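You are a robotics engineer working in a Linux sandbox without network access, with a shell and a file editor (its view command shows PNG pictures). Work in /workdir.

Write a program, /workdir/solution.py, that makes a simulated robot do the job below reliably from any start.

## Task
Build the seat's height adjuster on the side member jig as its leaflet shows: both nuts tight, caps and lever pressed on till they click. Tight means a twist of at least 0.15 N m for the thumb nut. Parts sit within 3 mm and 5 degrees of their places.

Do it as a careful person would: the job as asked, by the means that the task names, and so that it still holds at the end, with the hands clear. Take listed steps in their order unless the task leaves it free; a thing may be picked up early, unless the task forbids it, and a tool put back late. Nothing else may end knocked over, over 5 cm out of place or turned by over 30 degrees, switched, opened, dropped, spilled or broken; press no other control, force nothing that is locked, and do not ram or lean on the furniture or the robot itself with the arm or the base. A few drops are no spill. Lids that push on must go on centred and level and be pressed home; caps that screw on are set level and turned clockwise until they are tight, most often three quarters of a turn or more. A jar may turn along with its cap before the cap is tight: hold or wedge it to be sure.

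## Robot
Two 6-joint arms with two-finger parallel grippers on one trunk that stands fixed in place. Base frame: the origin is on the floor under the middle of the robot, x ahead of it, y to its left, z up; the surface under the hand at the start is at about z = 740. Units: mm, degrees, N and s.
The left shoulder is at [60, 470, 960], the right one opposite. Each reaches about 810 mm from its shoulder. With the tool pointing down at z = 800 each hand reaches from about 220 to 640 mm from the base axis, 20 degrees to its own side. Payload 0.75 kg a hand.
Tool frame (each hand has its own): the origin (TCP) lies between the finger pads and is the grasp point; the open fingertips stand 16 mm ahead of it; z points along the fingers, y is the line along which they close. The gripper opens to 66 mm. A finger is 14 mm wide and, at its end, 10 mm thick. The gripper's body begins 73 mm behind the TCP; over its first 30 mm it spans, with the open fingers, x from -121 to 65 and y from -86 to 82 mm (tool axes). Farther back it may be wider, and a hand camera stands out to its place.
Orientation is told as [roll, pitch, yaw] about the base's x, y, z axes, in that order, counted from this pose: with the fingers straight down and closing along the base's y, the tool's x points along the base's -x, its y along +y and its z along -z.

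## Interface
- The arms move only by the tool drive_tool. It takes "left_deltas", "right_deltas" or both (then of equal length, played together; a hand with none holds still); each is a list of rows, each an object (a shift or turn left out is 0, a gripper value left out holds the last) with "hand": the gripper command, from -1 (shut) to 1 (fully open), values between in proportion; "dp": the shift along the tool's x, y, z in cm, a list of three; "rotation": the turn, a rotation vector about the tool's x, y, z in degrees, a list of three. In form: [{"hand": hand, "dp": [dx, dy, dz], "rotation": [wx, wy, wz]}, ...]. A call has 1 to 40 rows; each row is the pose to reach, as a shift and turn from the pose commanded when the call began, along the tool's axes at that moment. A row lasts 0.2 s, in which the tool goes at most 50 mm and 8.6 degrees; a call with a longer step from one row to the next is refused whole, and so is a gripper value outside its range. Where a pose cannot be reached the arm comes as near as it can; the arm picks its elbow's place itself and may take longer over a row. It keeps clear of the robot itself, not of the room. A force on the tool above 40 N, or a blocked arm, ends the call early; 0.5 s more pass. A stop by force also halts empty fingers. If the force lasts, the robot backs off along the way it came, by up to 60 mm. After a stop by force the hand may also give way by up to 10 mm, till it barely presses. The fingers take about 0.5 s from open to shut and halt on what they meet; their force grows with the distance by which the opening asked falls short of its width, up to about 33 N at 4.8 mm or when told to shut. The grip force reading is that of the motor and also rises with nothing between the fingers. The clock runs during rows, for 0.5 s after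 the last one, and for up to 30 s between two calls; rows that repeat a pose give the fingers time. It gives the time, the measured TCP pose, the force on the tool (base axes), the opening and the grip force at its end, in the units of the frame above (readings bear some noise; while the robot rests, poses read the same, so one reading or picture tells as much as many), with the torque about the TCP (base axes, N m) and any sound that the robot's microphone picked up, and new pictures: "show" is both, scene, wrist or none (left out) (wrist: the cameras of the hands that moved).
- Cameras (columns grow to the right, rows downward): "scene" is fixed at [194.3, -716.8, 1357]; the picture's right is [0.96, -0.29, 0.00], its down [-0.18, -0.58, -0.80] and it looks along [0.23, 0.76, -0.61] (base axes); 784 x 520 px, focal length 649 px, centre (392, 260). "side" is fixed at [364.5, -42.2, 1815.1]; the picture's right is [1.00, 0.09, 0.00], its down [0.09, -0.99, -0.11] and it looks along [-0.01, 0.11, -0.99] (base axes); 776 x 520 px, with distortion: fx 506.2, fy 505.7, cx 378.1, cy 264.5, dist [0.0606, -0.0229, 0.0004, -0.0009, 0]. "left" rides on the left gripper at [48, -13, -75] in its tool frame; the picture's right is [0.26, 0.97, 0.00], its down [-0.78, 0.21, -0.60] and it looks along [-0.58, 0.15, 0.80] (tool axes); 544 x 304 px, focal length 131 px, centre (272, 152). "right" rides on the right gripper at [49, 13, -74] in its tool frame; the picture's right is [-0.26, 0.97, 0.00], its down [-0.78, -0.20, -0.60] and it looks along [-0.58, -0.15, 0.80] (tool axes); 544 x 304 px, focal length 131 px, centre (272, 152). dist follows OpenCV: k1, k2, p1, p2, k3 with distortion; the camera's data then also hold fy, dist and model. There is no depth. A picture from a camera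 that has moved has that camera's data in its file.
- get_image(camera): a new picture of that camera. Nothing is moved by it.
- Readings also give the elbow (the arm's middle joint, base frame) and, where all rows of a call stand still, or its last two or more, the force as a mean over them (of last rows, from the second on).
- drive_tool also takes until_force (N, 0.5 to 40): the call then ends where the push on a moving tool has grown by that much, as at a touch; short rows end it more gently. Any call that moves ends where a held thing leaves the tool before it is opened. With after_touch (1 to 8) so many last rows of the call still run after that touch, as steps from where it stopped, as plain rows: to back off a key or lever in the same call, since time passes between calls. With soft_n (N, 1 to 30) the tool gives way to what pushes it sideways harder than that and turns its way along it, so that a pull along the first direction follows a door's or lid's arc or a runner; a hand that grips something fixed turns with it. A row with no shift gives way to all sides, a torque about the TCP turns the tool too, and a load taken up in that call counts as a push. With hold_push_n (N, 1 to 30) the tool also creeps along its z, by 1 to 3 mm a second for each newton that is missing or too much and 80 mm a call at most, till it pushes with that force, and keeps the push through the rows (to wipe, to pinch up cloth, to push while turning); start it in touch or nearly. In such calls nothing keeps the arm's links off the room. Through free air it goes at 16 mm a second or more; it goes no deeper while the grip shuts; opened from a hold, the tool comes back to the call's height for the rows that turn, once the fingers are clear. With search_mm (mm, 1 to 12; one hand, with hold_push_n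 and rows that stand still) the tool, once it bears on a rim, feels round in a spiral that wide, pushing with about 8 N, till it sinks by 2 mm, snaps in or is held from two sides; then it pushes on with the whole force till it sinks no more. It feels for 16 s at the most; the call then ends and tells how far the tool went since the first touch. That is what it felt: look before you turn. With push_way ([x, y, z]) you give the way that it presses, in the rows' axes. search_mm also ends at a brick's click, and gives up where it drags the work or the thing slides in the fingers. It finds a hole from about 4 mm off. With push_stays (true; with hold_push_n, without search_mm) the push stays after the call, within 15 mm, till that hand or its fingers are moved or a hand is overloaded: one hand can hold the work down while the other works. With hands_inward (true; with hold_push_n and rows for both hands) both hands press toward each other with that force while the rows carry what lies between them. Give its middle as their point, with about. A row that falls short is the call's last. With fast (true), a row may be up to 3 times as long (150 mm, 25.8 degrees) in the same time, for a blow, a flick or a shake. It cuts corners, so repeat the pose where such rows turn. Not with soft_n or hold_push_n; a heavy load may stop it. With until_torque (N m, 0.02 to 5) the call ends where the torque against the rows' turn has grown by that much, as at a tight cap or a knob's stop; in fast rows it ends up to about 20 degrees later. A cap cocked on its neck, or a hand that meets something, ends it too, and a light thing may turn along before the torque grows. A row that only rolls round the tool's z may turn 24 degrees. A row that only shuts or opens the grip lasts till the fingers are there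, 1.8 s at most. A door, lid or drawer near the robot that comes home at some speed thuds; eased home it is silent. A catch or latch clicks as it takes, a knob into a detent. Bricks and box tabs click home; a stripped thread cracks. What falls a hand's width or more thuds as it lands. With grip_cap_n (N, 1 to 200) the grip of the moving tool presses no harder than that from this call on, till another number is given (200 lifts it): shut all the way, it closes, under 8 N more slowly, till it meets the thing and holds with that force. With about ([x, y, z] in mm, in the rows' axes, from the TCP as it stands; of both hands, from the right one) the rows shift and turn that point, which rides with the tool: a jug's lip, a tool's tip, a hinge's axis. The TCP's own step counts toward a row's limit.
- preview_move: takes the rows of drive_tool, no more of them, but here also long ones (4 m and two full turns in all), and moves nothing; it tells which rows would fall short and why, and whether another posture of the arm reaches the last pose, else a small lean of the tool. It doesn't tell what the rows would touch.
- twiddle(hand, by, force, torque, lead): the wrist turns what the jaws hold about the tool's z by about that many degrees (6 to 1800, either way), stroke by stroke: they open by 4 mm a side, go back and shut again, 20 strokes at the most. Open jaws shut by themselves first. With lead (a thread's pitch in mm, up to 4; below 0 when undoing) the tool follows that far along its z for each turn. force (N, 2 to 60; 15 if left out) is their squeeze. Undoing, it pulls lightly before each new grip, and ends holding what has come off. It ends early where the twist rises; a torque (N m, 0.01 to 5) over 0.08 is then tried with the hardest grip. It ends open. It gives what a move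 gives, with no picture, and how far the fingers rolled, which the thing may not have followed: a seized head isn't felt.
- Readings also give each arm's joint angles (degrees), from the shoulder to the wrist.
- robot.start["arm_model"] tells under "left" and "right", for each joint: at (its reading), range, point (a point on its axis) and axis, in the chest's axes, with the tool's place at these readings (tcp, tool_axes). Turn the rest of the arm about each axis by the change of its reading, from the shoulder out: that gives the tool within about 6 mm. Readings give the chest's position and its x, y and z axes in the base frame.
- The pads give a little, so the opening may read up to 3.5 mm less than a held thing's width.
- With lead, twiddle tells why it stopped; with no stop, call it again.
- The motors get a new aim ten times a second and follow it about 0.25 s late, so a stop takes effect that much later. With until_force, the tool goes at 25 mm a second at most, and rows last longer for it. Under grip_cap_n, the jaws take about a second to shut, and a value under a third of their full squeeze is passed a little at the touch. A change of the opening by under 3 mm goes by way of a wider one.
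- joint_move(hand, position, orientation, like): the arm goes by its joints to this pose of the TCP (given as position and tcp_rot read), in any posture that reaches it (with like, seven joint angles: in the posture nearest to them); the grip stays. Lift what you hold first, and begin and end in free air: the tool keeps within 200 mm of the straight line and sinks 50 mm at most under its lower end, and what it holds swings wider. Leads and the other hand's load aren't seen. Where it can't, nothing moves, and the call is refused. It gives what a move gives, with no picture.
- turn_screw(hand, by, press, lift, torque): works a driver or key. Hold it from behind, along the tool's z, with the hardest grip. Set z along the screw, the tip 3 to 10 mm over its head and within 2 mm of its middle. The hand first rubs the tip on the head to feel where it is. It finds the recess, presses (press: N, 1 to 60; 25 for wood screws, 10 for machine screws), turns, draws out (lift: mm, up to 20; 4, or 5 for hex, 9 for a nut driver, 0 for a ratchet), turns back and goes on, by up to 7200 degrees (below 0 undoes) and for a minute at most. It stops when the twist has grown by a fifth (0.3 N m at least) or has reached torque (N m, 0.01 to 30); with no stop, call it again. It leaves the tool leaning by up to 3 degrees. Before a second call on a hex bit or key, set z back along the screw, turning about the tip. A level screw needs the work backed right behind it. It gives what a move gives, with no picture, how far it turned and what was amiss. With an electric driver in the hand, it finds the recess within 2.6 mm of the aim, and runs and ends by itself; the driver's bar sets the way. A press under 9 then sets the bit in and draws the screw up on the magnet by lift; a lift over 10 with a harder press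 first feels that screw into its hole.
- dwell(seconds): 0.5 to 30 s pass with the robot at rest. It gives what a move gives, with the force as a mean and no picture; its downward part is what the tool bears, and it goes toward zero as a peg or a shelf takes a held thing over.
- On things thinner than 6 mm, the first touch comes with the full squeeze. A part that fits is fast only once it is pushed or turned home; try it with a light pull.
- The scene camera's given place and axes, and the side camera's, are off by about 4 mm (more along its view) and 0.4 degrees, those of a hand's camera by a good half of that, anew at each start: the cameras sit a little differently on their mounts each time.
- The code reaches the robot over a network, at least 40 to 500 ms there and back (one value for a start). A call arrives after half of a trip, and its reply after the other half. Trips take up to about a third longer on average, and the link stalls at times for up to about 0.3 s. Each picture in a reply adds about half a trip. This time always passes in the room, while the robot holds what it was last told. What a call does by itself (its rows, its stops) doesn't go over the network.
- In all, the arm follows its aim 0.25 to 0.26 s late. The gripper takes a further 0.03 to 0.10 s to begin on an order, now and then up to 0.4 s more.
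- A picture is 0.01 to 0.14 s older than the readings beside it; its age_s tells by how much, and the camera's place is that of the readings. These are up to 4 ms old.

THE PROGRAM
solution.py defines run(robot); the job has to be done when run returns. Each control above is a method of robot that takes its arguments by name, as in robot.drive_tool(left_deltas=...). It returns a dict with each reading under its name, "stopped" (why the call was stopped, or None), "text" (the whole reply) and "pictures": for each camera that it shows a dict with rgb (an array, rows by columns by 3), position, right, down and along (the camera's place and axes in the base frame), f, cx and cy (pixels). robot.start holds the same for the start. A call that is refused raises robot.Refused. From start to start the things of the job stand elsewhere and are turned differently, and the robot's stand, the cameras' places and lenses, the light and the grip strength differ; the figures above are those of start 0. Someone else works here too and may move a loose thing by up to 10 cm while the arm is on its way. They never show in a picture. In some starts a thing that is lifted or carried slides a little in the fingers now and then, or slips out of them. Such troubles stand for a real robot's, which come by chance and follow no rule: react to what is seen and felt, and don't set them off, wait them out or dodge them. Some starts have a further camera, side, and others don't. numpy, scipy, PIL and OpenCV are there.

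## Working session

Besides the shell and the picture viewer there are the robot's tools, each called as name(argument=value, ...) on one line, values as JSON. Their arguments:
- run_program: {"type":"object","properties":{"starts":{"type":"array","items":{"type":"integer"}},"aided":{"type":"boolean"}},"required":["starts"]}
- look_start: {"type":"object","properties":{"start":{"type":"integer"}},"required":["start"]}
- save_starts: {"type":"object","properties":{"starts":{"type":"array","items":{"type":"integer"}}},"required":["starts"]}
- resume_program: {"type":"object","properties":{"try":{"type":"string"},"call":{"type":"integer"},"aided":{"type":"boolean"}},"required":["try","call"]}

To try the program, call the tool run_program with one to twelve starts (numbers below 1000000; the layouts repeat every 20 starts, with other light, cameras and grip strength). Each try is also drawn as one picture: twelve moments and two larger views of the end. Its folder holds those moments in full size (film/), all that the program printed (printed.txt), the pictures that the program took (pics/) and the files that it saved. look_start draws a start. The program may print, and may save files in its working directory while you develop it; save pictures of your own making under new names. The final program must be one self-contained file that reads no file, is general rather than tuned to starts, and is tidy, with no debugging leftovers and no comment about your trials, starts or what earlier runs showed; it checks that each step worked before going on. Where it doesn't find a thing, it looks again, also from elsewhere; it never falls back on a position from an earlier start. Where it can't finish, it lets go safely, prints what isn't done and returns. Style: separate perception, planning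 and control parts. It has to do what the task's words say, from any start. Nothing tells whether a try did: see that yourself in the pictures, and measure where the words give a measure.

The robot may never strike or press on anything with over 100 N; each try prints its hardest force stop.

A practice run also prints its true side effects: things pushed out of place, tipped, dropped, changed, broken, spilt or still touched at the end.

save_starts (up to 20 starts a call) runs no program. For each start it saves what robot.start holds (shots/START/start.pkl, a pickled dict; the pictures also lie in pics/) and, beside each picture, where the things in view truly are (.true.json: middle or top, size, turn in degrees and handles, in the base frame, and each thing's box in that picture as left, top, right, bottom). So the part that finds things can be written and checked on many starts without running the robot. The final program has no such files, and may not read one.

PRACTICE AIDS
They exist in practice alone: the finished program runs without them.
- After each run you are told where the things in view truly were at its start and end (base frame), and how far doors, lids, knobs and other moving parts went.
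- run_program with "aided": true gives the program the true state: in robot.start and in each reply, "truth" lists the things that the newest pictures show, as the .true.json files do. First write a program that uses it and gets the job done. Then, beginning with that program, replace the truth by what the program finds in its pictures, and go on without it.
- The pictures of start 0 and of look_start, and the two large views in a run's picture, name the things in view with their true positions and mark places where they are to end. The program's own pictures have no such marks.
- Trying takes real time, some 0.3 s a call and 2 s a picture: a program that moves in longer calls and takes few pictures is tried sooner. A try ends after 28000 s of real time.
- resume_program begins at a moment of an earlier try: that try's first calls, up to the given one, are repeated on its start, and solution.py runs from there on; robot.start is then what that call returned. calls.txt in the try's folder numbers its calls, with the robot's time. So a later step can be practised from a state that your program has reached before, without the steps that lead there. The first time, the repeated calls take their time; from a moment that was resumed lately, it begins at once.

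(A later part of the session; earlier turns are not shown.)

```bash
cd /workdir; ls; wc -l src/*.py
```

```text
ba.pkl
ba.py
ba2.pkl
base.py
build.py
cal8.pkl
core.py
dev.py
dv.py
ed.py
f.sh
fing.py
fing2.py
fitlib.py
fr1.py
jigfit.py
jigs.pkl
kin1.pkl
kin1.py
kin2.py
kin3.py
lay.py
mont.py
nt.sh
pfit.py
pics
pins.py
pins2.py
ratchet.pkl
rect.py
runs
shots
solution.py
src
src_024
src_025
start0
t1.py
t10.out
t10.py
t11.py
t12.py
t13.py
t14.py
t15.py
t16.py
t17.py
t18.py
t19.py
t2.py
t20.py
t21.py
t22.py
t23.py
t24.py
t25.py
t26.py
t27.py
t28.py
t29.py
t3.py
t30.py
t4.py
t5.py
t6.py
t7.py
t8.py
t9.py
v
v7.pkl
x1.py
x10.py
x11.py
x2.py
x3.py
x4.py
x5.py
x6.py
x7.py
x8.py
x9.py
  151 src/s0_common.py
  233 src/s1_shapes.py
  201 src/s2_vision.py
  255 src/s3_find.py
  268 src/s4_plan.py
  279 src/s5_control.py
  100 src/s6_survey.py
  339 src/s7_hand.py
  141 src/s8_job.py
 1967 total
```

```bash
cd /workdir; cat src/s0_common.py src/s1_shapes.py
```

```text
"""Builds the seat height adjuster on the side member jig, as its leaflet shows.

Perception  finds the jig and the parts in the hand cameras' pictures, and calibrates the
            arms against the jig.
Planning    chooses the hand, the grasp and the way for each part.
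Control     moves the soft arms and works the grippers.
The job     takes the leaflet's steps in their order and checks each one.

Lengths are in mm and angles in radians. A pose is a 4 x 4 matrix; a twist is a shift followed
by a rotation vector.
"""
from contextlib import suppress
from dataclasses import dataclass, field
from functools import cached_property

import cv2
import numpy as np
from scipy.spatial.transform import Rotation

DEG = np.pi / 180
SIDES = ("left", "right")
TABLE_Z = 740.0
TOOL_DOWN = np.diag([-1.0, 1.0, -1.0])


class Trouble(Exception):
    """A step did not work as planned."""


class Hopeless(Trouble):
    """A step cannot be done, however often it is tried."""


# ======================================================================================
# Geometry
# ======================================================================================

def turn(vector):
    return cv2.Rodrigues(np.asarray(vector, float))[0]


def pose(position=(0, 0, 0), axes=np.eye(3)):
    matrix = np.eye(4)
    matrix[:3, :3], matrix[:3, 3] = axes, position
    return matrix


def level_pose(x, y, z, yaw=0.0):
    return pose((x, y, z), turn((0, 0, yaw)))


def inverse(matrix):
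    return pose(-matrix[:3, :3].T @ matrix[:3, 3], matrix[:3, :3].T)


def carry(matrix, points):
    return np.asarray(points, float) @ matrix[:3, :3].T + matrix[:3, 3]


def raised(matrix, height):
    return pose((0, 0, height)) @ matrix


def twisted(matrix, twist):
    """The pose after a twist along its own axes."""
    return matrix @ pose(twist[:3], turn(twist[3:]))


def twist_between(first, second):
    step = inverse(first) @ second
    return np.r_[step[:3, 3], Rotation.from_matrix(step[:3, :3]).as_rotvec()]


def adjoint(matrix):
    """Maps twists from the frame of a pose to the frame that the pose is given in."""
    axes = matrix[:3, :3]
    return np.block([[axes, np.cross(matrix[:3, 3], axes.T).T], [np.zeros((3, 3)), axes]])


def yaw_of(matrix):
    return np.arctan2(matrix[1, 0], matrix[0, 0])


def wrapped(angle):
    return (angle + np.pi) % (2 * np.pi) - np.pi


def unit(vectors):
    return vectors / (np.linalg.norm(vectors, axis=-1, keepdims=True) + 1e-12)


def spread(shift, angle):
    """Covariance of a twist from its standard deviations in mm and degrees."""
    return np.diag(np.r_[np.ones(3) * shift, np.ones(3) * np.asarray(angle) * DEG] ** 2)


def read_pose(reply, side):
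    axes = Rotation.from_euler("xyz", reply[side + "_tcp_rot"], degrees=True).as_matrix()
    return pose(reply[side + "_position"], axes @ TOOL_DOWN)


class Kinematics:
    """An arm with a ball wrist. Joints: waist, shoulder, elbow, forearm, pitch, roll."""

    def __init__(self, start, side):
        model = start["arm_model"][side]
        points = np.array(model["point"]) + np.round(start["chest position"])
        self.shoulder = points[1]
        self.upper_arm = np.linalg.norm(points[3] - points[1])
        self.forearm = np.linalg.norm(points[5] - points[3])
        self.longest_span = self.upper_arm + self.forearm
        self.hand = np.linalg.norm(np.subtract(model["tcp"], model["point"][5]))

    def frames(self, joints):
        """The tool's pose, and the twist that each joint gives, in the base frame."""
        axes, point, twists = np.eye(3), self.shoulder, []
        lengths = (0, self.upper_arm, self.forearm, 0, self.hand, 0)
        for angle, axis, length in zip(joints, (2, 1, 1, 2, 1, 2), lengths):
            twists.append((point, axes[:, axis]))
            axes = axes @ turn(np.eye(3)[axis] * angle)
            point = point + length * axes[:, 2]
        points, directions = np.swapaxes(twists, 0, 1)
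        return pose(point, axes), np.vstack([np.cross(points, directions).T, directions.T])

    def tool(self, joints):
        return self.frames(joints)[0]

    def wrist(self, tools):
        """From the shoulder to the wrist."""
        return tools[..., :3, 3] - self.hand * tools[..., :3, 2] - self.shoulder

    def joints(self, tools):
        """The elbow-up posture for poses; beyond its reach the arm is stretched toward them."""
        wrist = self.wrist(tools)
        x, y, z = np.moveaxis(wrist, -1, 0)
        a, b, span = self.upper_arm, self.forearm, np.linalg.norm(wrist, axis=-1)
        waist, slope = np.arctan2(y, x), np.arctan2(np.hypot(x, y), z)
        upper = slope - np.arccos(np.minimum(1, (a * a + span * span - b * b) / (2 * a * span)))
        lower = slope + np.arccos(np.minimum(1, (b * b + span * span - a * a) / (2 * b * span)))
        forward, left, up = np.moveaxis(tools[..., :3, :3], (-2, -1), (0, 1))
        outward = np.cos(waist) * forward + np.sin(waist) * left
        aside = np.cos(waist) * left - np.sin(waist) * forward
        across = np.cos(lower) * outward - np.sin(lower) * up
        along = np.sin(lower) * outward + np.cos(lower) * up
        return np.stack([waist, upper, lower - upper, np.arctan2(aside[2], across[2]),
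                         np.arccos(np.clip(along[2], -1, 1)), np.arctan2(along[1], -along[0])], -1)

    def leverage(self, joints):
        """The wrist's distance ahead of the shoulder and of the elbow, in half metres."""
        outer = self.forearm * np.sin(joints[..., 1] + joints[..., 2])
        return np.stack([outer + self.upper_arm * np.sin(joints[..., 1]), outer], -1) / 500


# ======================================================================================
# Perception: shapes of the jig, the parts and the fingers
# ======================================================================================

def disc(x, y, radius, first=0, last=360):
    angles = np.linspace(first, last, 48, endpoint=last - first < 360) * DEG
    return np.c_[x + radius * np.cos(angles), y + radius * np.sin(angles)]


def box(x0, x1, y0, y1):
    return np.array([(x0, y0), (x1, y0), (x1, y1), (x0, y1)], float)


def hull(*outlines):
    return cv2.convexHull(np.vstack(outlines).astype(np.float32))[:, 0].astype(float)


def along_outline(outline, spacing):
    """Evenly spaced points on a closed outline, and its direction at each."""
    sides = np.roll(outline, -1, axis=0) - outline
    ends = np.r_[0, np.cumsum(np.linalg.norm(sides, axis=1))]
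    count = max(8, int(ends[-1] / spacing))
    places = (np.arange(count) + 0.5) * ends[-1] / count
    index = np.searchsorted(ends, places) - 1
    directions = unit(sides[index])
    return outline[index] + directions * (places - ends[index])[:, None], directions


class Shape:
    """Flat-topped layers on a common foot: a height map, and points on the edges to look for.

    A layer is (outline, top, edges); a later one replaces the earlier ones where it lies.
    edges names the ends of its wall that show in a picture: "rim", "foot" or both. The walls
    may begin at an overhang, above a narrower foot that does not show.
    """
    CELL = 0.25

    def __init__(self, layers, spacing=2.0, overhang=0.0):
        outlines = np.vstack([layer[0] for layer in layers])
        self.corner = outlines.min(0) - 2
        size = np.ceil((outlines.max(0) + 2 - self.corner) / self.CELL).astype(int)
        self.heights = np.zeros(size[::-1], np.float32)
        for outline, top, _ in layers:
            cells = np.round((outline - self.corner) / self.CELL * 16).astype(np.int32)
            cv2.fillPoly(self.heights, [cells], float(top), shift=4)
        self.core = cv2.erode(self.heights, np.ones((5, 5)))
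        self.top = float(self.heights.max())
        points, directions = [], []
        for outline, _, edges in layers:
            places, ways = along_outline(np.asarray(outline, float), spacing)
            beside = [self.height_at(places + step * ways[:, ::-1] * (1, -1))
                      for step in (-0.4, 0.4)]
            low, high = np.sort(beside, axis=0)
            wall = high > low + 0.1
            for name, level in (("rim", high), ("foot", np.maximum(low, overhang))):
                if name in edges:
                    points.append(np.c_[places, level][wall])
                    directions.append(np.c_[ways, 0 * level][wall])
        self.points, self.directions = np.vstack(points), np.vstack(directions)
        self.outlines = [np.asarray(outline, float) for outline, top, _ in layers if top > 0]
        self.middle = (outlines.min(0) + outlines.max(0)) / 2
        self.radius = np.linalg.norm(outlines - self.middle, axis=1).max()

    def height_at(self, places, heights=None):
        cells = np.round((places[..., :2] - self.corner) / self.CELL).astype(int)
        rows, columns = self.heights.shape
        heights = self.heights if heights is None else heights
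        return heights[cells[..., 1].clip(0, rows - 1), cells[..., 0].clip(0, columns - 1)]

    def hides(self, points, eye):
        """Which points lie behind the shape as seen from the eye, all in the shape's frame."""
        levels = np.arange(0.5, self.top, 1.0)
        share = (levels - points[:, 2:]) / np.maximum(eye[2] - points[:, 2:], 1)
        places = points[:, None] + share[..., None] * (eye - points)[:, None]
        return ((self.height_at(places, self.core) > levels) & (share > 0)).any(1)


# The jig's frame: origin on the table under its middle, x away from the rail, y to the front pivot.
BASE_TOP = 10.0
MEMBER_TOP = BASE_TOP + 16
PIN_TOP = MEMBER_TOP + 20
STUD_TOP = MEMBER_TOP + 40
REAR_PIN, FRONT_PIN = (30, -85), (30, 115)
REAR_RAIL_PIN, FRONT_RAIL_PIN = (-65, -115), (-65, 85)
STUDS = ((66, -6), (-6, -6))
MEMBER_OUTLINE = np.array([
    (8.7, 145.9), (4.3, 60.5), (-23.7, 20.4), (-23.7, -41.3), (-2.2, -71.0), (-2.0, -129.7),
    (61.2, -129.6), (83.7, -60.4), (83.7, 30.8), (66.0, 70.4), (57.5, 146.1)])


def jig_shape():
    layers = [(box(-89.5, 89.5, -149.6, 149.6), BASE_TOP, "rim"),
              (box(-79.8, -50.3, -145.1, 139.9), MEMBER_TOP - 0.4, "rim"),
              (MEMBER_OUTLINE, MEMBER_TOP - 0.2, "rim"),
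              (disc(35.8, 61.9, 10.9), BASE_TOP, "rim"),
              (disc(45.9, -112.1, 5.9), BASE_TOP, "rim")]
    layers += [(disc(x, y, 4.7), BASE_TOP + 0.55, "rim") for x in (-32, 82) for y in (-140, 140)]
    layers += [(box(-69, -61, y - 2.5, y + 2.5), MEMBER_TOP - 0.2, "rim")
               for y in range(-85, 48, 11)]
    for pin in (REAR_RAIL_PIN, FRONT_RAIL_PIN):
        layers += [(disc(*pin, 11.7), MEMBER_TOP + 2, "rim"), (disc(*pin, 8), MEMBER_TOP + 9, "")]
    for pin in (REAR_PIN, FRONT_PIN, REAR_RAIL_PIN, FRONT_RAIL_PIN):
        layers += [(disc(*pin, 5), PIN_TOP - 2, ""), (disc(*pin, 3.3), PIN_TOP, "rim")]
    for stud in STUDS:
        layers += [(disc(*stud, 4), STUD_TOP - 1, ""), (disc(*stud, 2.9), STUD_TOP, "rim")]
    return Shape(layers, spacing=3.5)


JIG = jig_shape()
BOTH = "rim foot"
LINK_EYES = ((-49.8, 0, 0), (49.8, 0, 0))


def link_shape(*extras):
    """A bar with an eye at either end; the origin lies midway."""
    layers = [(box(-49.8, 49.8, -10.9, 10.9), 6, BOTH), *extras]
    for radius, top, edges in ((15.85, 6, BOTH), (8.6, 0, "rim")):
        layers += [(disc(x, 0, radius), top, edges) for x in (-49.8, 49.8)]
    return Shape(layers)


def ratchet_shape():
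    layers = [(disc(0, 0, 26.7), 29.8, BOTH)]
    layers += [(hull(disc(0, 6, 10.6), disc(x, 12, 10.6)), 29.8, "rim") for x in (-36, 36)]
    layers += [(disc(x, 12, 4.65), 0, "rim") for x in (-36, 36)]
    return Shape(layers + [(box(-3.8, 3.8, -5.6, 5.6), 40.7, "rim")], overhang=11.7)


def lever_shape():
    handle = hull(*[disc(x, y, 9) for x in (74, 119) for y in (-4.7, 4.7)])
    return Shape([(box(0, 70, -9.5, 9.5), 10, BOTH), (handle, 9.5, BOTH),
                  (disc(0, 0, 18.8), 16, BOTH), (disc(0, 0, 13.3), 11, "rim"),
                  (box(-6.9, 6.9, -4.9, 4.9), 0, "rim")])


def round_shape(*steps, overhang=0.0):
    return Shape([(disc(0, 0, radius), top, edges) for radius, top, edges in steps], 1.5, overhang)


def link_grips(*places):
    return tuple((x, 0, height, yaw, 22) for x in places for height in (-1.5, 1) for yaw in (0, 180))


def sector_grips(radius, width):
    x, y = disc(-49.8, 0, radius, -107.5, -107.5)[0]
    return tuple((x, y, height, yaw, width) for height in (-1.5, 1) for yaw in (72.5, -107.5))


def yellow(plan):
    return (plan.blue < -0.1) & (plan.red > 0.03) & (plan.red < 0.6)


def grey(plan):
    return ~plan.table & (plan.blue > 0.05) & (plan.red < 0.35)


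@dataclass(eq=False)
class Kind:
    """A kind of part. Its frame lies at its foot."""
    name: str
    count: int
    shape: Shape
    colour: object          # picks its cells from a Plan
    grips: tuple            # (x, y, height of the fingertips, degrees of the hand's yaw, width)
    period: float = 0.0     # the turn after which it looks the same; 0 if it is round
    bulk: float = 7.0       # the height at which its outline shows best
    stored: float = 0.0     # how far above the table it is laid out
    balance: tuple = (0, 0)  # where its weight acts
    holes: tuple = ((0, 0, 0),)
    pushes: tuple = ()      # like grips: where the fingertips press it home
    sag: float = 0.0        # how far its weight may draw the arm down


BUSH = Kind("pivot bush", 2,
            round_shape((12, 2.3, "rim"), (8, 9, BOTH), (7, 10, ""), (5.25, 0, "rim")),
            lambda plan: (abs(plan.blue) < 0.08) & (plan.red > 0.08) & (plan.red < 0.35),
            ((0, 0, 3.6, 0, 16),), bulk=3)
CAP = Kind("retaining cap", 4, round_shape((11.8, 12.5, BOTH), (10, 14, "rim")),
           lambda plan: (plan.red > 0.45) & (plan.blue > -0.35), ((0, 0, 4.0, 0, 24),),
           pushes=((0, 0, 14, 0, 0),))
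NUT = Kind("thumb nut", 2, round_shape((10.6, 16, BOTH), (4.1, 0, "rim"), overhang=4),
           lambda plan: yellow(plan) | (~plan.table & (plan.shade > 0.25) & (plan.blue < 0.05)),
           ((0, 0, 5.0, 0, 21.5),), bulk=8)
HUB_CAP = Kind("hub cap", 1, round_shape((12.8, 12.3, BOTH), (11, 14, "rim")),
               lambda plan: grey(plan) & (plan.shade > -0.35), ((0, 0, 6.5, 0, 26),),
               pushes=((0, 0, 14, 0, 0),))
FRONT_LINK = Kind("front link", 1, link_shape(), lambda plan: grey(plan) & (plan.shade < -0.5),
                  link_grips(-12, 0, 12),
                  period=np.pi, bulk=4, stored=12, holes=LINK_EYES)
TOOTHED_LINK = Kind(
    "toothed link", 1,
    link_shape((hull(disc(-49.8, 0, 15.6), disc(-49.8, 0, 49.5, -131, -84)), 6, BOTH),
               (np.vstack([(-49.8, 0), disc(-49.8, 0, 52, -131, -84)]), 6, "")),
    yellow, link_grips(-20, -10) + sector_grips(21, 35.5),
    period=2 * np.pi, bulk=4, stored=12, balance=(-22, -8), holes=LINK_EYES)
RATCHET = Kind("ratchet unit", 1, ratchet_shape(), grey,
               tuple((0, 0, 31, k * 90, (12, 8)[k % 2]) for k in range(4))
               + tuple((0, 0, 17, yaw + half, 53) for yaw in range(-30, 31, 15)
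                       for half in (0, 180)),
               period=2 * np.pi, bulk=24, holes=((-36, 12, 0), (36, 12, 0)), sag=9)
LEVER = Kind("height lever", 1, lever_shape(), lambda plan: grey(plan) & (plan.shade < -0.15),
             tuple((x, 0, 2.5, yaw, 19) for x in (38, 50) for yaw in (0, 180))
             + tuple((0, 0, 5, yaw, 37.6) for yaw in (-30, 30, 150, 210)),
             period=2 * np.pi, balance=(50, 0),
             pushes=tuple((0, 0, 16, yaw, 29) for yaw in range(0, 360, 15)))
KINDS = (BUSH, CAP, NUT, HUB_CAP, FRONT_LINK, TOOTHED_LINK, RATCHET, LEVER)

FINGERTIP_Z = 17.5
PINCH = np.array([1, 0, FINGERTIP_Z])
CAMERA_PLACE = {"left": (47.65, -12.6, -74.25), "right": (47.65, 12.6, -74.25)}


class Fingers:
    """The fingers at one opening, in the tool's frame: their outline's edges, and their bulk."""

    def __init__(self, gap):
        face = gap / 2 + 0.16
        tip, heel = (7.78, face, FINGERTIP_Z), (-1.82, face, FINGERTIP_Z)
        back = (7.78, face + 2.33, FINGERTIP_Z)
        lines = ((tip, heel, 5, 0.8), (heel, (-18.09, face + 4.33, -30), 16, 0.8),
                 (back, (15.64, face + 17.81, -20), 12, 0.55))
        points = np.vstack([np.add(a, np.subtract(b, a) * np.linspace(1 / n, end, n)[:, None])
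                            for a, b, n, end in lines])
        ways = np.vstack([np.tile(unit(np.subtract(b, a)), (n, 1)) for a, b, n, _ in lines])
        self.points = np.vstack([points, points * (1, -1, 1)])
        self.directions = np.vstack([ways, ways * (1, -1, 1)])
        blade = np.array([tip, heel, back, (-29, face + 7, -60), (20, face + 4, -40),
                          (20, face + 27, -42), (-29, face + 28, -60)])
        drum = np.array([(x, face + y, z) for y in (4, 42) for x, z in
                         ((28, -47), (23, -38), (5, -37), (-45, -70), (28, -66))])
        self.hulls = [hull * (1, sign, 1) for hull in (blade, drum) for sign in (1, -1)]
```

```bash
cd /workdir; cat src/s2_vision.py src/s3_find.py
```

```text
# ======================================================================================
# Perception: pictures, and fitting shapes to them
# ======================================================================================

@dataclass
class Fit:
    """A shape's pose in a camera's frame, and what the picture's edges say of it."""
    pose: np.ndarray
    seen: int = 0
    agreement: float = 0.0
    information: np.ndarray = field(default_factory=lambda: np.zeros((6, 6)))
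    pull: np.ndarray = field(default_factory=lambda: np.zeros(6))


class View:
    """A hand camera's picture, with the joints that were read beside it."""
    EDGE_NOISE = 0.6

    def __init__(self, picture, side, joints, gap):
        self.rgb, self.side, self.joints, self.gap = picture["rgb"], side, joints, gap
        self.focal = picture["f"]
        self.centre = np.array([picture["cx"], picture["cy"]]) - 0.5
        red, green, blue = np.moveaxis(self.rgb.astype(np.float32), 2, 0)
        self.channels = np.dstack([0.3 * red + 0.59 * green + 0.11 * blue,
                                   0.7 * (red - green), 0.5 * (blue - green)])
        self.covered = np.zeros(self.rgb.shape[:2], np.uint8)
        self.camera = None

    @cached_property
    def colours(self):
        """Logarithms relative to the green table's: shade, and tints toward red and blue."""
        red, green, blue = np.moveaxis(np.log(self.rgb.astype(np.float32) + 4), 2, 0)
        colours = np.dstack([green, red - green, blue - green])
        samples = colours[::3, ::3][(self.covered[::3, ::3] == 0) & (green[::3, ::3] > 4)]
        greenness = -samples[:, 1] - samples[:, 2]
        table = (greenness > 0.18) & (greenness < 0.5) & (samples[:, 1] < 0.08)
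        return colours - np.median(samples[table] if table.any() else samples, axis=0)

    def pixels(self, points):
        return self.focal * points[..., :2] / np.maximum(points[..., 2:], 3) + self.centre

    def cover_fingers(self, mount):
        for hull in Fingers(self.gap).hulls:
            corners = np.round(self.pixels(carry(inverse(mount), hull))).astype(np.int32)
            cv2.fillConvexPoly(self.covered, cv2.convexHull(corners), 1)
        self.covered = cv2.dilate(self.covered, np.ones((5, 5)))

    def shows(self, points):
        """Which points of the camera's frame lie in the picture and beside the fingers."""
        size = np.array(self.covered.shape[::-1])
        places = np.round(self.pixels(points)).astype(int)
        inside = (points[..., 2] > 10) & ((places > 2) & (places < size - 3)).all(-1)
        places = places.clip(0, size - 1)
        return inside & (self.covered[places[..., 1], places[..., 0]] == 0)

    def nearest_edges(self, places, normals, reach):
        """The way along each normal to the likeliest edge, and whether there is one."""
        steps = np.arange(-reach - 1, reach + 1.01, 0.5)
        profile = 0
        for aside in (-1, 0, 1):
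            line = (places + aside * normals[:, ::-1] * (-1, 1))[:, None]
            line = (line + normals[:, None] * steps[:, None]).astype(np.float32)
            profile = profile + cv2.remap(self.channels, line[..., 0], line[..., 1],
                                          cv2.INTER_CUBIC, borderMode=cv2.BORDER_REPLICATE) / 3
        slope = np.linalg.norm(profile[:, 2:] - profile[:, :-2], axis=2)
        before, here, after, steps = slope[:, :-2], slope[:, 1:-1], slope[:, 2:], steps[2:-2]
        score = np.minimum(here, 40) ** 0.7 * np.exp(-0.5 * (steps / (0.6 * reach)) ** 2)
        score *= (here >= after) & (here > before) & (here > 4)
        best = (np.arange(len(places)), score.argmax(1))
        bend = np.minimum(before[best] - 2 * here[best] + after[best], -1e-6)
        return steps[best[1]] + 0.25 * (before[best] - after[best]) / bend, score[best] > 0

    def visible(self, shape, at, others=()):
        if isinstance(shape, Fingers):
            return np.ones(len(shape.points), bool)
        keep = self.shows(points := carry(at, shape.points))
        for other, other_at in [(shape, at), *others]:
            back = inverse(other_at)
            keep[keep] = ~other.hides(carry(back, points[keep]), back[:3, 3])
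        return keep

    def fit(self, shape, expected, covariance, reaches=(4, 3, 2, 1.5), others=(), first=None):
        """Moves a shape from its expected pose onto the edges; others may hide it."""
        at, prior = expected if first is None else first, np.linalg.inv(covariance)
        for reach in reaches:
            keep = self.visible(shape, at, others)
            if keep.sum() < 8:
                return Fit(expected)
            points = shape.points[keep]
            places = self.pixels(carry(at, points))
            ways = unit(self.pixels(carry(at, points + 0.1 * shape.directions[keep])) - places)
            normals = ways[:, ::-1] * (1, -1)
            distances, found = self.nearest_edges(places, normals, reach)
            goals = (places * normals).sum(1) + distances
            for softness in (0.6, 0.35, 0.25, 0.25):
                seen = carry(at, points)
                flat = seen[:, :2] / seen[:, 2:]
                misses = goals - ((self.focal * flat + self.centre) * normals).sum(1)
                slopes = np.c_[normals, -(flat * normals).sum(1)] * self.focal / seen[:, 2:]
                slopes = slopes @ at[:3, :3]
                slopes = np.c_[slopes, np.cross(points, slopes)]
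                weights = found / (self.EDGE_NOISE * (1 + (misses / (softness * reach)) ** 2)) ** 2
                information = slopes.T @ (slopes * weights[:, None])
                pull = slopes.T @ (weights * misses)
                step = np.linalg.solve(information + prior,
                                       pull - prior @ twist_between(expected, at))
                at = twisted(at, step)
        agreement = (found & (abs(misses) < 0.7)).mean()
        return Fit(at, len(points), agreement, information, pull - information @ step)


class Calibration:
    """How the arms and their cameras truly stand, and where the jig is, from all views so far.

    For each arm: six joint offsets, the sag of shoulder and elbow, and the twist of the camera
    on its mount. For the jig: x, y, z and yaw.
    """
    ARM_SPREAD = np.r_[np.full(6, 2 * DEG), 0.5 * DEG, 0.5 * DEG, [2.0] * 3, [0.25 * DEG] * 3]
    JIG_SPREAD = np.array([200, 200, 0.3, 10 * DEG])
    UNMODELLED = spread(0.25, 0.07)

    def __init__(self, start, kinematics):
        self.kinematics = kinematics
        self.usual = np.r_[np.zeros(28), 390, 0, TABLE_Z, 0]
        self.prior = np.diag(np.r_[self.ARM_SPREAD, self.ARM_SPREAD, self.JIG_SPREAD] ** -2.0)
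        self.values, self.covariance = self.usual.copy(), np.linalg.inv(self.prior)
        self.sightings, self.mounts = [], {}
        for side in SIDES:
            picture = start["pictures"][side]
            axes = np.transpose([picture[name] for name in ("right", "down", "along")])
            axes = Rotation.from_matrix(read_pose(start, side)[:3, :3].T @ axes).as_matrix()
            self.mounts[side] = pose(CAMERA_PLACE[side], axes)

    @staticmethod
    def span(side):
        first = 14 * SIDES.index(side)
        return slice(first, first + 14)

    @property
    def jig(self):
        return level_pose(*self.values[-4:])

    def mount(self, side):
        return twisted(self.mounts[side], self.values[self.span(side)][8:])

    def true_joints(self, side, joints):
        values = self.values[self.span(side)]
        true = joints + values[:6]
        true[..., 1:3] += values[6:8] * self.kinematics[side].leverage(joints)
        return true

    def tool(self, side, joints):
        """Where the tool truly is at these readings."""
        return self.kinematics[side].tool(self.true_joints(side, joints))

    def readings(self, side, tool):
        """The joint readings at which the tool truly has this pose."""
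        wanted = joints = self.kinematics[side].joints(tool)
        for _ in range(2):
            joints = joints + wanted - self.true_joints(side, joints)
        return joints

    def predict(self, side, joints=None):
        """The jig's pose in the camera (without joints: the tool's), and its slopes."""
        mount, slopes = self.mount(side), np.zeros((6, len(self.values)))
        arm, at = slopes[:, self.span(side)], inverse(mount)
        if joints is not None:
            kinematics, jig = self.kinematics[side], self.jig
            tool, twists = kinematics.frames(self.true_joints(side, joints))
            at = inverse(tool @ mount) @ jig
            arm[:, :6] = -adjoint(inverse(jig)) @ twists
            arm[:, 6:8] = arm[:, 1:3] * kinematics.leverage(joints)
            slopes[:3, -4:-1], slopes[5, -1] = jig[:3, :3].T, 1
        arm[:, 8:] = -adjoint(inverse(at))
        return at, slopes

    def wobble(self, side, at):
        """What the model misses in one view, as a covariance of the twist of a thing seen."""
        into = adjoint(inverse(self.mount(side) @ at))
        return into @ self.UNMODELLED @ into.T

    def expect(self, side, joints=None):
        at, slopes = self.predict(side, joints)
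        return at, slopes @ self.covariance @ slopes.T + self.wobble(side, at)

    def add(self, side, joints, fit):
        blur = np.eye(6) + fit.information @ self.wobble(side, fit.pose)
        self.sightings.append((side, joints, fit.pose, np.linalg.solve(blur, fit.information),
                               np.linalg.solve(blur, fit.pull)))
        for _ in range(3 if len(self.sightings) < 16 else 1):
            information, pull = self.prior.copy(), self.prior @ (self.usual - self.values)
            for side, joints, seen, weight, own_pull in self.sightings:
                at, slopes = self.predict(side, joints)
                miss = twist_between(at, seen)
                trust = 1 / (1 + miss @ weight @ miss / 40) if len(self.sightings) > 16 else 1
                information += trust * slopes.T @ weight @ slopes
                pull += trust * slopes.T @ (weight @ miss + own_pull)
            self.covariance = np.linalg.inv(information)
            self.values = self.values + self.covariance @ pull


# ======================================================================================
# Perception: finding things by colour
# ======================================================================================

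class Plan:
    """A picture's colours as seen from straight above, true to scale at one height."""

    def __init__(self, view, height, area, cell):
        x0, x1, y0, y1 = area
        self.cell = cell
        x, y = np.meshgrid(np.arange(x0, x1, cell), np.arange(y0, y1, cell))
        self.places = np.dstack([x, y])
        points = np.dstack([x, y, 0 * x + height])
        rays = points - view.camera[:3, 3]
        self.slant = np.linalg.norm(rays[..., :2], axis=2) / -rays[..., 2]
        points = carry(inverse(view.camera), points)
        self.valid = view.shows(points)
        pixels = view.pixels(points).astype(np.float32)
        colours = cv2.remap(view.colours, pixels[..., 0], pixels[..., 1], cv2.INTER_LINEAR)
        self.shade, self.red, self.blue = np.moveaxis(colours, 2, 0)
        self.table = np.hypot(self.red, self.blue) < 0.09

    def stamp(self, outlines, yaw, radius):
        """A square mask with the turned outlines filled in."""
        half = int(radius / self.cell)
        mask = np.zeros((2 * half + 1, 2 * half + 1), np.float32)
        for outline in outlines:
            cells = outline @ turn((0, 0, yaw))[:2, :2].T / self.cell + half
            cv2.fillPoly(mask, [np.round(cells * 16).astype(np.int32)], 1.0, shift=4)
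        return mask

    def grown(self, mask, margin):
        size = 2 * round(margin / self.cell) + 1
        return cv2.dilate(mask, cv2.getStructuringElement(cv2.MORPH_ELLIPSE, (size, size)))

    def vote(self, evidence, stamp):
        """For each place of the stamp, the share of it that agrees less the share that does not."""
        signed = np.where(self.valid, 2 * evidence.astype(np.float32) - 1, 0).astype(np.float32)
        return cv2.filter2D(signed, -1, stamp / abs(stamp).sum(), borderType=cv2.BORDER_CONSTANT)


def jig_guesses(view):
    """Likely poses of the jig: a grey plate on the green table, with a dark rail."""
    plan = Plan(view, TABLE_Z + BASE_TOP, (220, 580, -420, 420), 3.0)
    guesses = []
    for yaw in np.arange(-9, 10, 3) * DEG:
        plate = plan.stamp([box(-88, 88, -148, 148)], yaw, 210)
        border = plan.stamp([box(-104, 104, -168, 168)], yaw, 210) - plate
        rail = plan.stamp([box(-78, -54, -140, 140)], yaw, 210)
        score = (plan.vote(~plan.table, plate) + plan.vote(plan.table, border)
                 + 0.5 * plan.vote(plan.shade < -0.45, rail))
        best = np.unravel_index(score.argmax(), score.shape)
        guesses.append((score[best], level_pose(*plan.places[best], TABLE_Z, yaw)))
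    return [guess for _, guess in sorted(guesses, key=lambda pair: -pair[0])]


def first_jig_fit(view, expected, covariance):
    """The best fit of the jig where the camera's place is only roughly known."""
    best = Fit(expected)
    for guess in jig_guesses(view)[:4]:
        for height in (0, -12, 12):
            first = inverse(view.camera) @ raised(guess, height)
            fit = view.fit(JIG, first, covariance, (12, 10, 8, 5, 3, 2, 1.5))
            if fit.agreement * fit.seen > best.agreement * best.seen:
                best = fit
            if best.agreement > 0.88 and best.seen > 350:
                return best
    return best


def part_guesses(view, kind, foot, area):
    """Poses at which a patch of a part's colour has its outline, each with a score up to 1."""
    shape = kind.shape
    plan = Plan(view, foot + kind.bulk, area, 3.0 if kind.period else 2.0)
    evidence, outlines = kind.colour(plan), [each - shape.middle for each in shape.outlines]
    yaws, scores = np.arange(0, kind.period or 0.1, 10 * DEG), []
    for yaw in yaws:
        body = plan.stamp(outlines, yaw, shape.radius + 14)
        border = plan.grown(body, 10) - plan.grown(body, 3)
        scores.append(plan.vote(evidence, body / body.sum() - border / border.sum()))
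    around = plan.stamp([disc(0, 0, 36)], 0, 38) - plan.stamp([disc(0, 0, 22)], 0, 38)
    bare = plan.vote(plan.table, around)
    plausible = bare > -0.45 if foot == TABLE_Z else bare < 0
    score, guesses = np.max(scores, axis=0) * (plausible & (plan.slant < 1.8)), []
    while score.max() > 0.45 and len(guesses) < kind.count + 2:
        best = np.unravel_index(score.argmax(), score.shape)
        yaw = yaws[np.argmax([each[best] for each in scores])]
        at = level_pose(*plan.places[best], foot, yaw) @ level_pose(*-shape.middle, 0)
        guesses.append((score[best], at))
        score[np.linalg.norm(plan.places - plan.places[best], axis=2) < 20] = 0
    return guesses


@dataclass(eq=False)
class Part:
    """A part as last seen: its pose, the weight of the evidence, and the pose's covariance."""
    kind: Kind
    pose: np.ndarray
    weight: float = 1.0
    doubt: np.ndarray = field(default_factory=lambda: np.zeros((6, 6)))
    agreement: float = 0.0      # of its edges with the last view of it

    @property
    def middle(self):
        return carry(self.pose, np.r_[self.kind.shape.middle, 0])

    def loosen(self, shift, angle):
        """Allows for its having moved by so many mm and degrees."""
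        turning = np.ones(3) * angle * (1, 1, 1 if self.kind.period else 0.001)
        self.doubt = self.doubt + spread(shift, turning)

    def turn_by(self, step):
        """Moves it by a pose that is given in its own frame."""
        into = adjoint(inverse(step))
        self.pose, self.doubt = self.pose @ step, into @ self.doubt @ into.T

    def overlaps(self, other):
        return np.linalg.norm(self.middle - other.middle) < 18 or any(
            b.kind.shape.height_at(carry(inverse(b.pose) @ a.pose, a.kind.shape.points)).mean() > 1
            for a, b in ((self, other), (other, self)))

    def fit(self, view, others, reaches=(4, 3, 2, 1.5)):
        """What a view makes of it: the edges' agreement, the share in sight, pose and doubt.

        Its apparent size tells little of its distance, so that is allowed to err.
        """
        shape, into = self.kind.shape, inverse(view.camera)
        at, others = into @ self.pose, [(other, into @ place) for other, place in others]
        sight = np.r_[at[:3, 3] @ at[:3, :3], 0, 0, 0] * (0.003 + 0.12 / shape.radius)
        total = self.doubt + np.outer(sight, sight)
        fit = view.fit(shape, at, total, reaches, others)
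        share = self.doubt @ np.linalg.inv(total)
        gained = total - np.linalg.inv(np.linalg.inv(total) + fit.information)
        return (fit.agreement, fit.seen / len(shape.points),
                twisted(self.pose, share @ twist_between(at, fit.pose)),
                self.doubt - share @ gained @ share.T)


def detect(view, kind, foot, area, others):
    """The parts of a kind that stand at one height."""
    found, eye = [], view.camera[:3, 3]
    for score, guess in part_guesses(view, kind, foot, area):
        part = Part(kind, guess)
        part.loosen((4, 4, 0.6), (0.1, 0.1, 5))
        agreement, in_sight, part.pose, _ = part.fit(view, others)
        part.weight = score * agreement ** 2 * min(1, 250 / np.linalg.norm(part.middle - eye))
        if part.weight > 0.2 and in_sight > 0.35:
            found.append(part)
    return found


class Scene:
    """What lies where: the loose parts, the mounted ones, and where bare table was seen."""
    AREA, CELL = (180, 800, -720, 600), 2.0

    def __init__(self, calibration):
        self.calibration = calibration
        self.loose, self.mounted = [], []
        x0, x1, y0, y1 = self.AREA
        self.places = np.dstack(np.meshgrid(np.arange(x0, x1, self.CELL),
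                                            np.arange(y0, y1, self.CELL)))
        self.table = np.zeros(self.places.shape[:2], bool)
        self.pad = self.table.copy()

    def things(self, without=None):
        return [(JIG, self.calibration.jig)] + [
            (part.kind.shape, part.pose) for part in self.loose + self.mounted if part is not without]

    def loose_of(self, kind):
        return [part for part in self.loose if part.kind is kind]

    def local(self, at):
        """The map's cells in the frame of a level pose."""
        return (self.places - at[:2, 3]) @ at[:2, :2]

    def track(self, part, view, reaches=(4, 3, 2, 1.5)):
        """Refines a part's pose; tells whether the view shows it there."""
        part.loosen(0.3, 0.1)
        part.agreement, in_sight, at, doubt = part.fit(view, self.things(part), reaches)
        if part.agreement > 0.45 and in_sight > 0.12:
            part.pose, part.doubt = at, doubt
            return True
        return False

    def best_fit(self, kind, guesses, view, shift, angle, favour=0.0):
        """The part that fits a view best near one of these poses; the first may be favoured."""
        parts = [Part(kind, guess) for guess in guesses]
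        for part in parts:
            part.loosen(shift, angle)
            agreement, in_sight, part.pose, part.doubt = part.fit(view, self.things())
            part.agreement = agreement * (in_sight > 0.12)
        return max(parts, key=lambda part: part.agreement + favour * (part is parts[0]))

    def jig_as_seen(self, view, *held):
        """The jig's pose for the arm in the posture of this view."""
        into = inverse(view.camera)
        others = self.things()[1:] + [(part.kind.shape, part.pose) for part in held]
        expected, covariance = self.calibration.expect(view.side, view.joints)
        fit = view.fit(JIG, expected, 4 * covariance,
                       others=[(shape, into @ at) for shape, at in others])
        note('   jig', fit.seen, fit.agreement, (view.camera @ fit.pose - self.calibration.jig)[:3, 3])
        return view.camera @ fit.pose if fit.agreement > 0.6 else self.calibration.jig

    def is_gone(self, part, view):
        ray = part.middle - view.camera[:3, 3]
        if np.linalg.norm(ray) > 340 or np.hypot(*ray[:2]) > -1.2 * ray[2]:
            return False
        trial = Part(part.kind, part.pose)
        trial.loosen((2.5, 2.5, 0.6), (0.1, 0.1, 2))
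        agreement, in_sight, _, _ = trial.fit(view, self.things(part))
        return in_sight > 0.5 and agreement < 0.45

    def update(self, view):
        """Takes in all that a view shows of the table."""
        plan = Plan(view, TABLE_Z, self.AREA, self.CELL)
        table = (plan.valid & plan.table & (plan.slant < 2.2)).astype(np.uint8)
        self.table |= cv2.morphologyEx(table, cv2.MORPH_OPEN, np.ones((3, 3))) > 0
        self.loose = [part for part in self.loose if not self.is_gone(part, view)]
        x, y, _ = view.camera[:3, 3]
        area = (max(215, x - 330), min(720, x + 330), y - 330, y + 330)
        jig = [(JIG, self.calibration.jig)]
        for kind in KINDS:
            for height in {0, kind.stored}:
                for part in detect(view, kind, TABLE_Z + height, area, jig):
                    if not JIG.height_at(carry(inverse(self.calibration.jig), part.middle)):
                        self.admit(part)

    def admit(self, new):
        """Keeps the best supported parts that can lie side by side."""
        rivals = [part for part in self.loose if part.overlaps(new)]
        if any(part.weight >= new.weight for part in rivals):
            return
        self.loose = [part for part in self.loose if part not in rivals] + [new]
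        alike = self.loose_of(new.kind)
        if len(alike) + sum(part.kind is new.kind for part in self.mounted) > new.kind.count:
            self.loose.remove(min(alike, key=lambda part: part.weight))

    def vacate(self, part):
        """Notes what a part leaves behind when it is lifted: bare table, or its pad."""
        self.loose.remove(part)
        self.table, self.pad = self.ground([part])

    def ground(self, parts):
        """The cells of the table and of the links' pad, with those under these parts."""
        table, pad = self.table.copy(), self.pad.copy()
        for part in parts:
            local, height = self.local(part.pose), part.pose[2, 3] - TABLE_Z
            if height < 5:
                under = (part.kind.shape.height_at(local) > 0).astype(np.uint8)
                table |= cv2.dilate(under, np.ones((7, 7))) > 0
            elif part.kind.stored and height < part.kind.stored + 5:
                pad |= (abs(local) < (105, 68)).all(2)
        return table, pad
```

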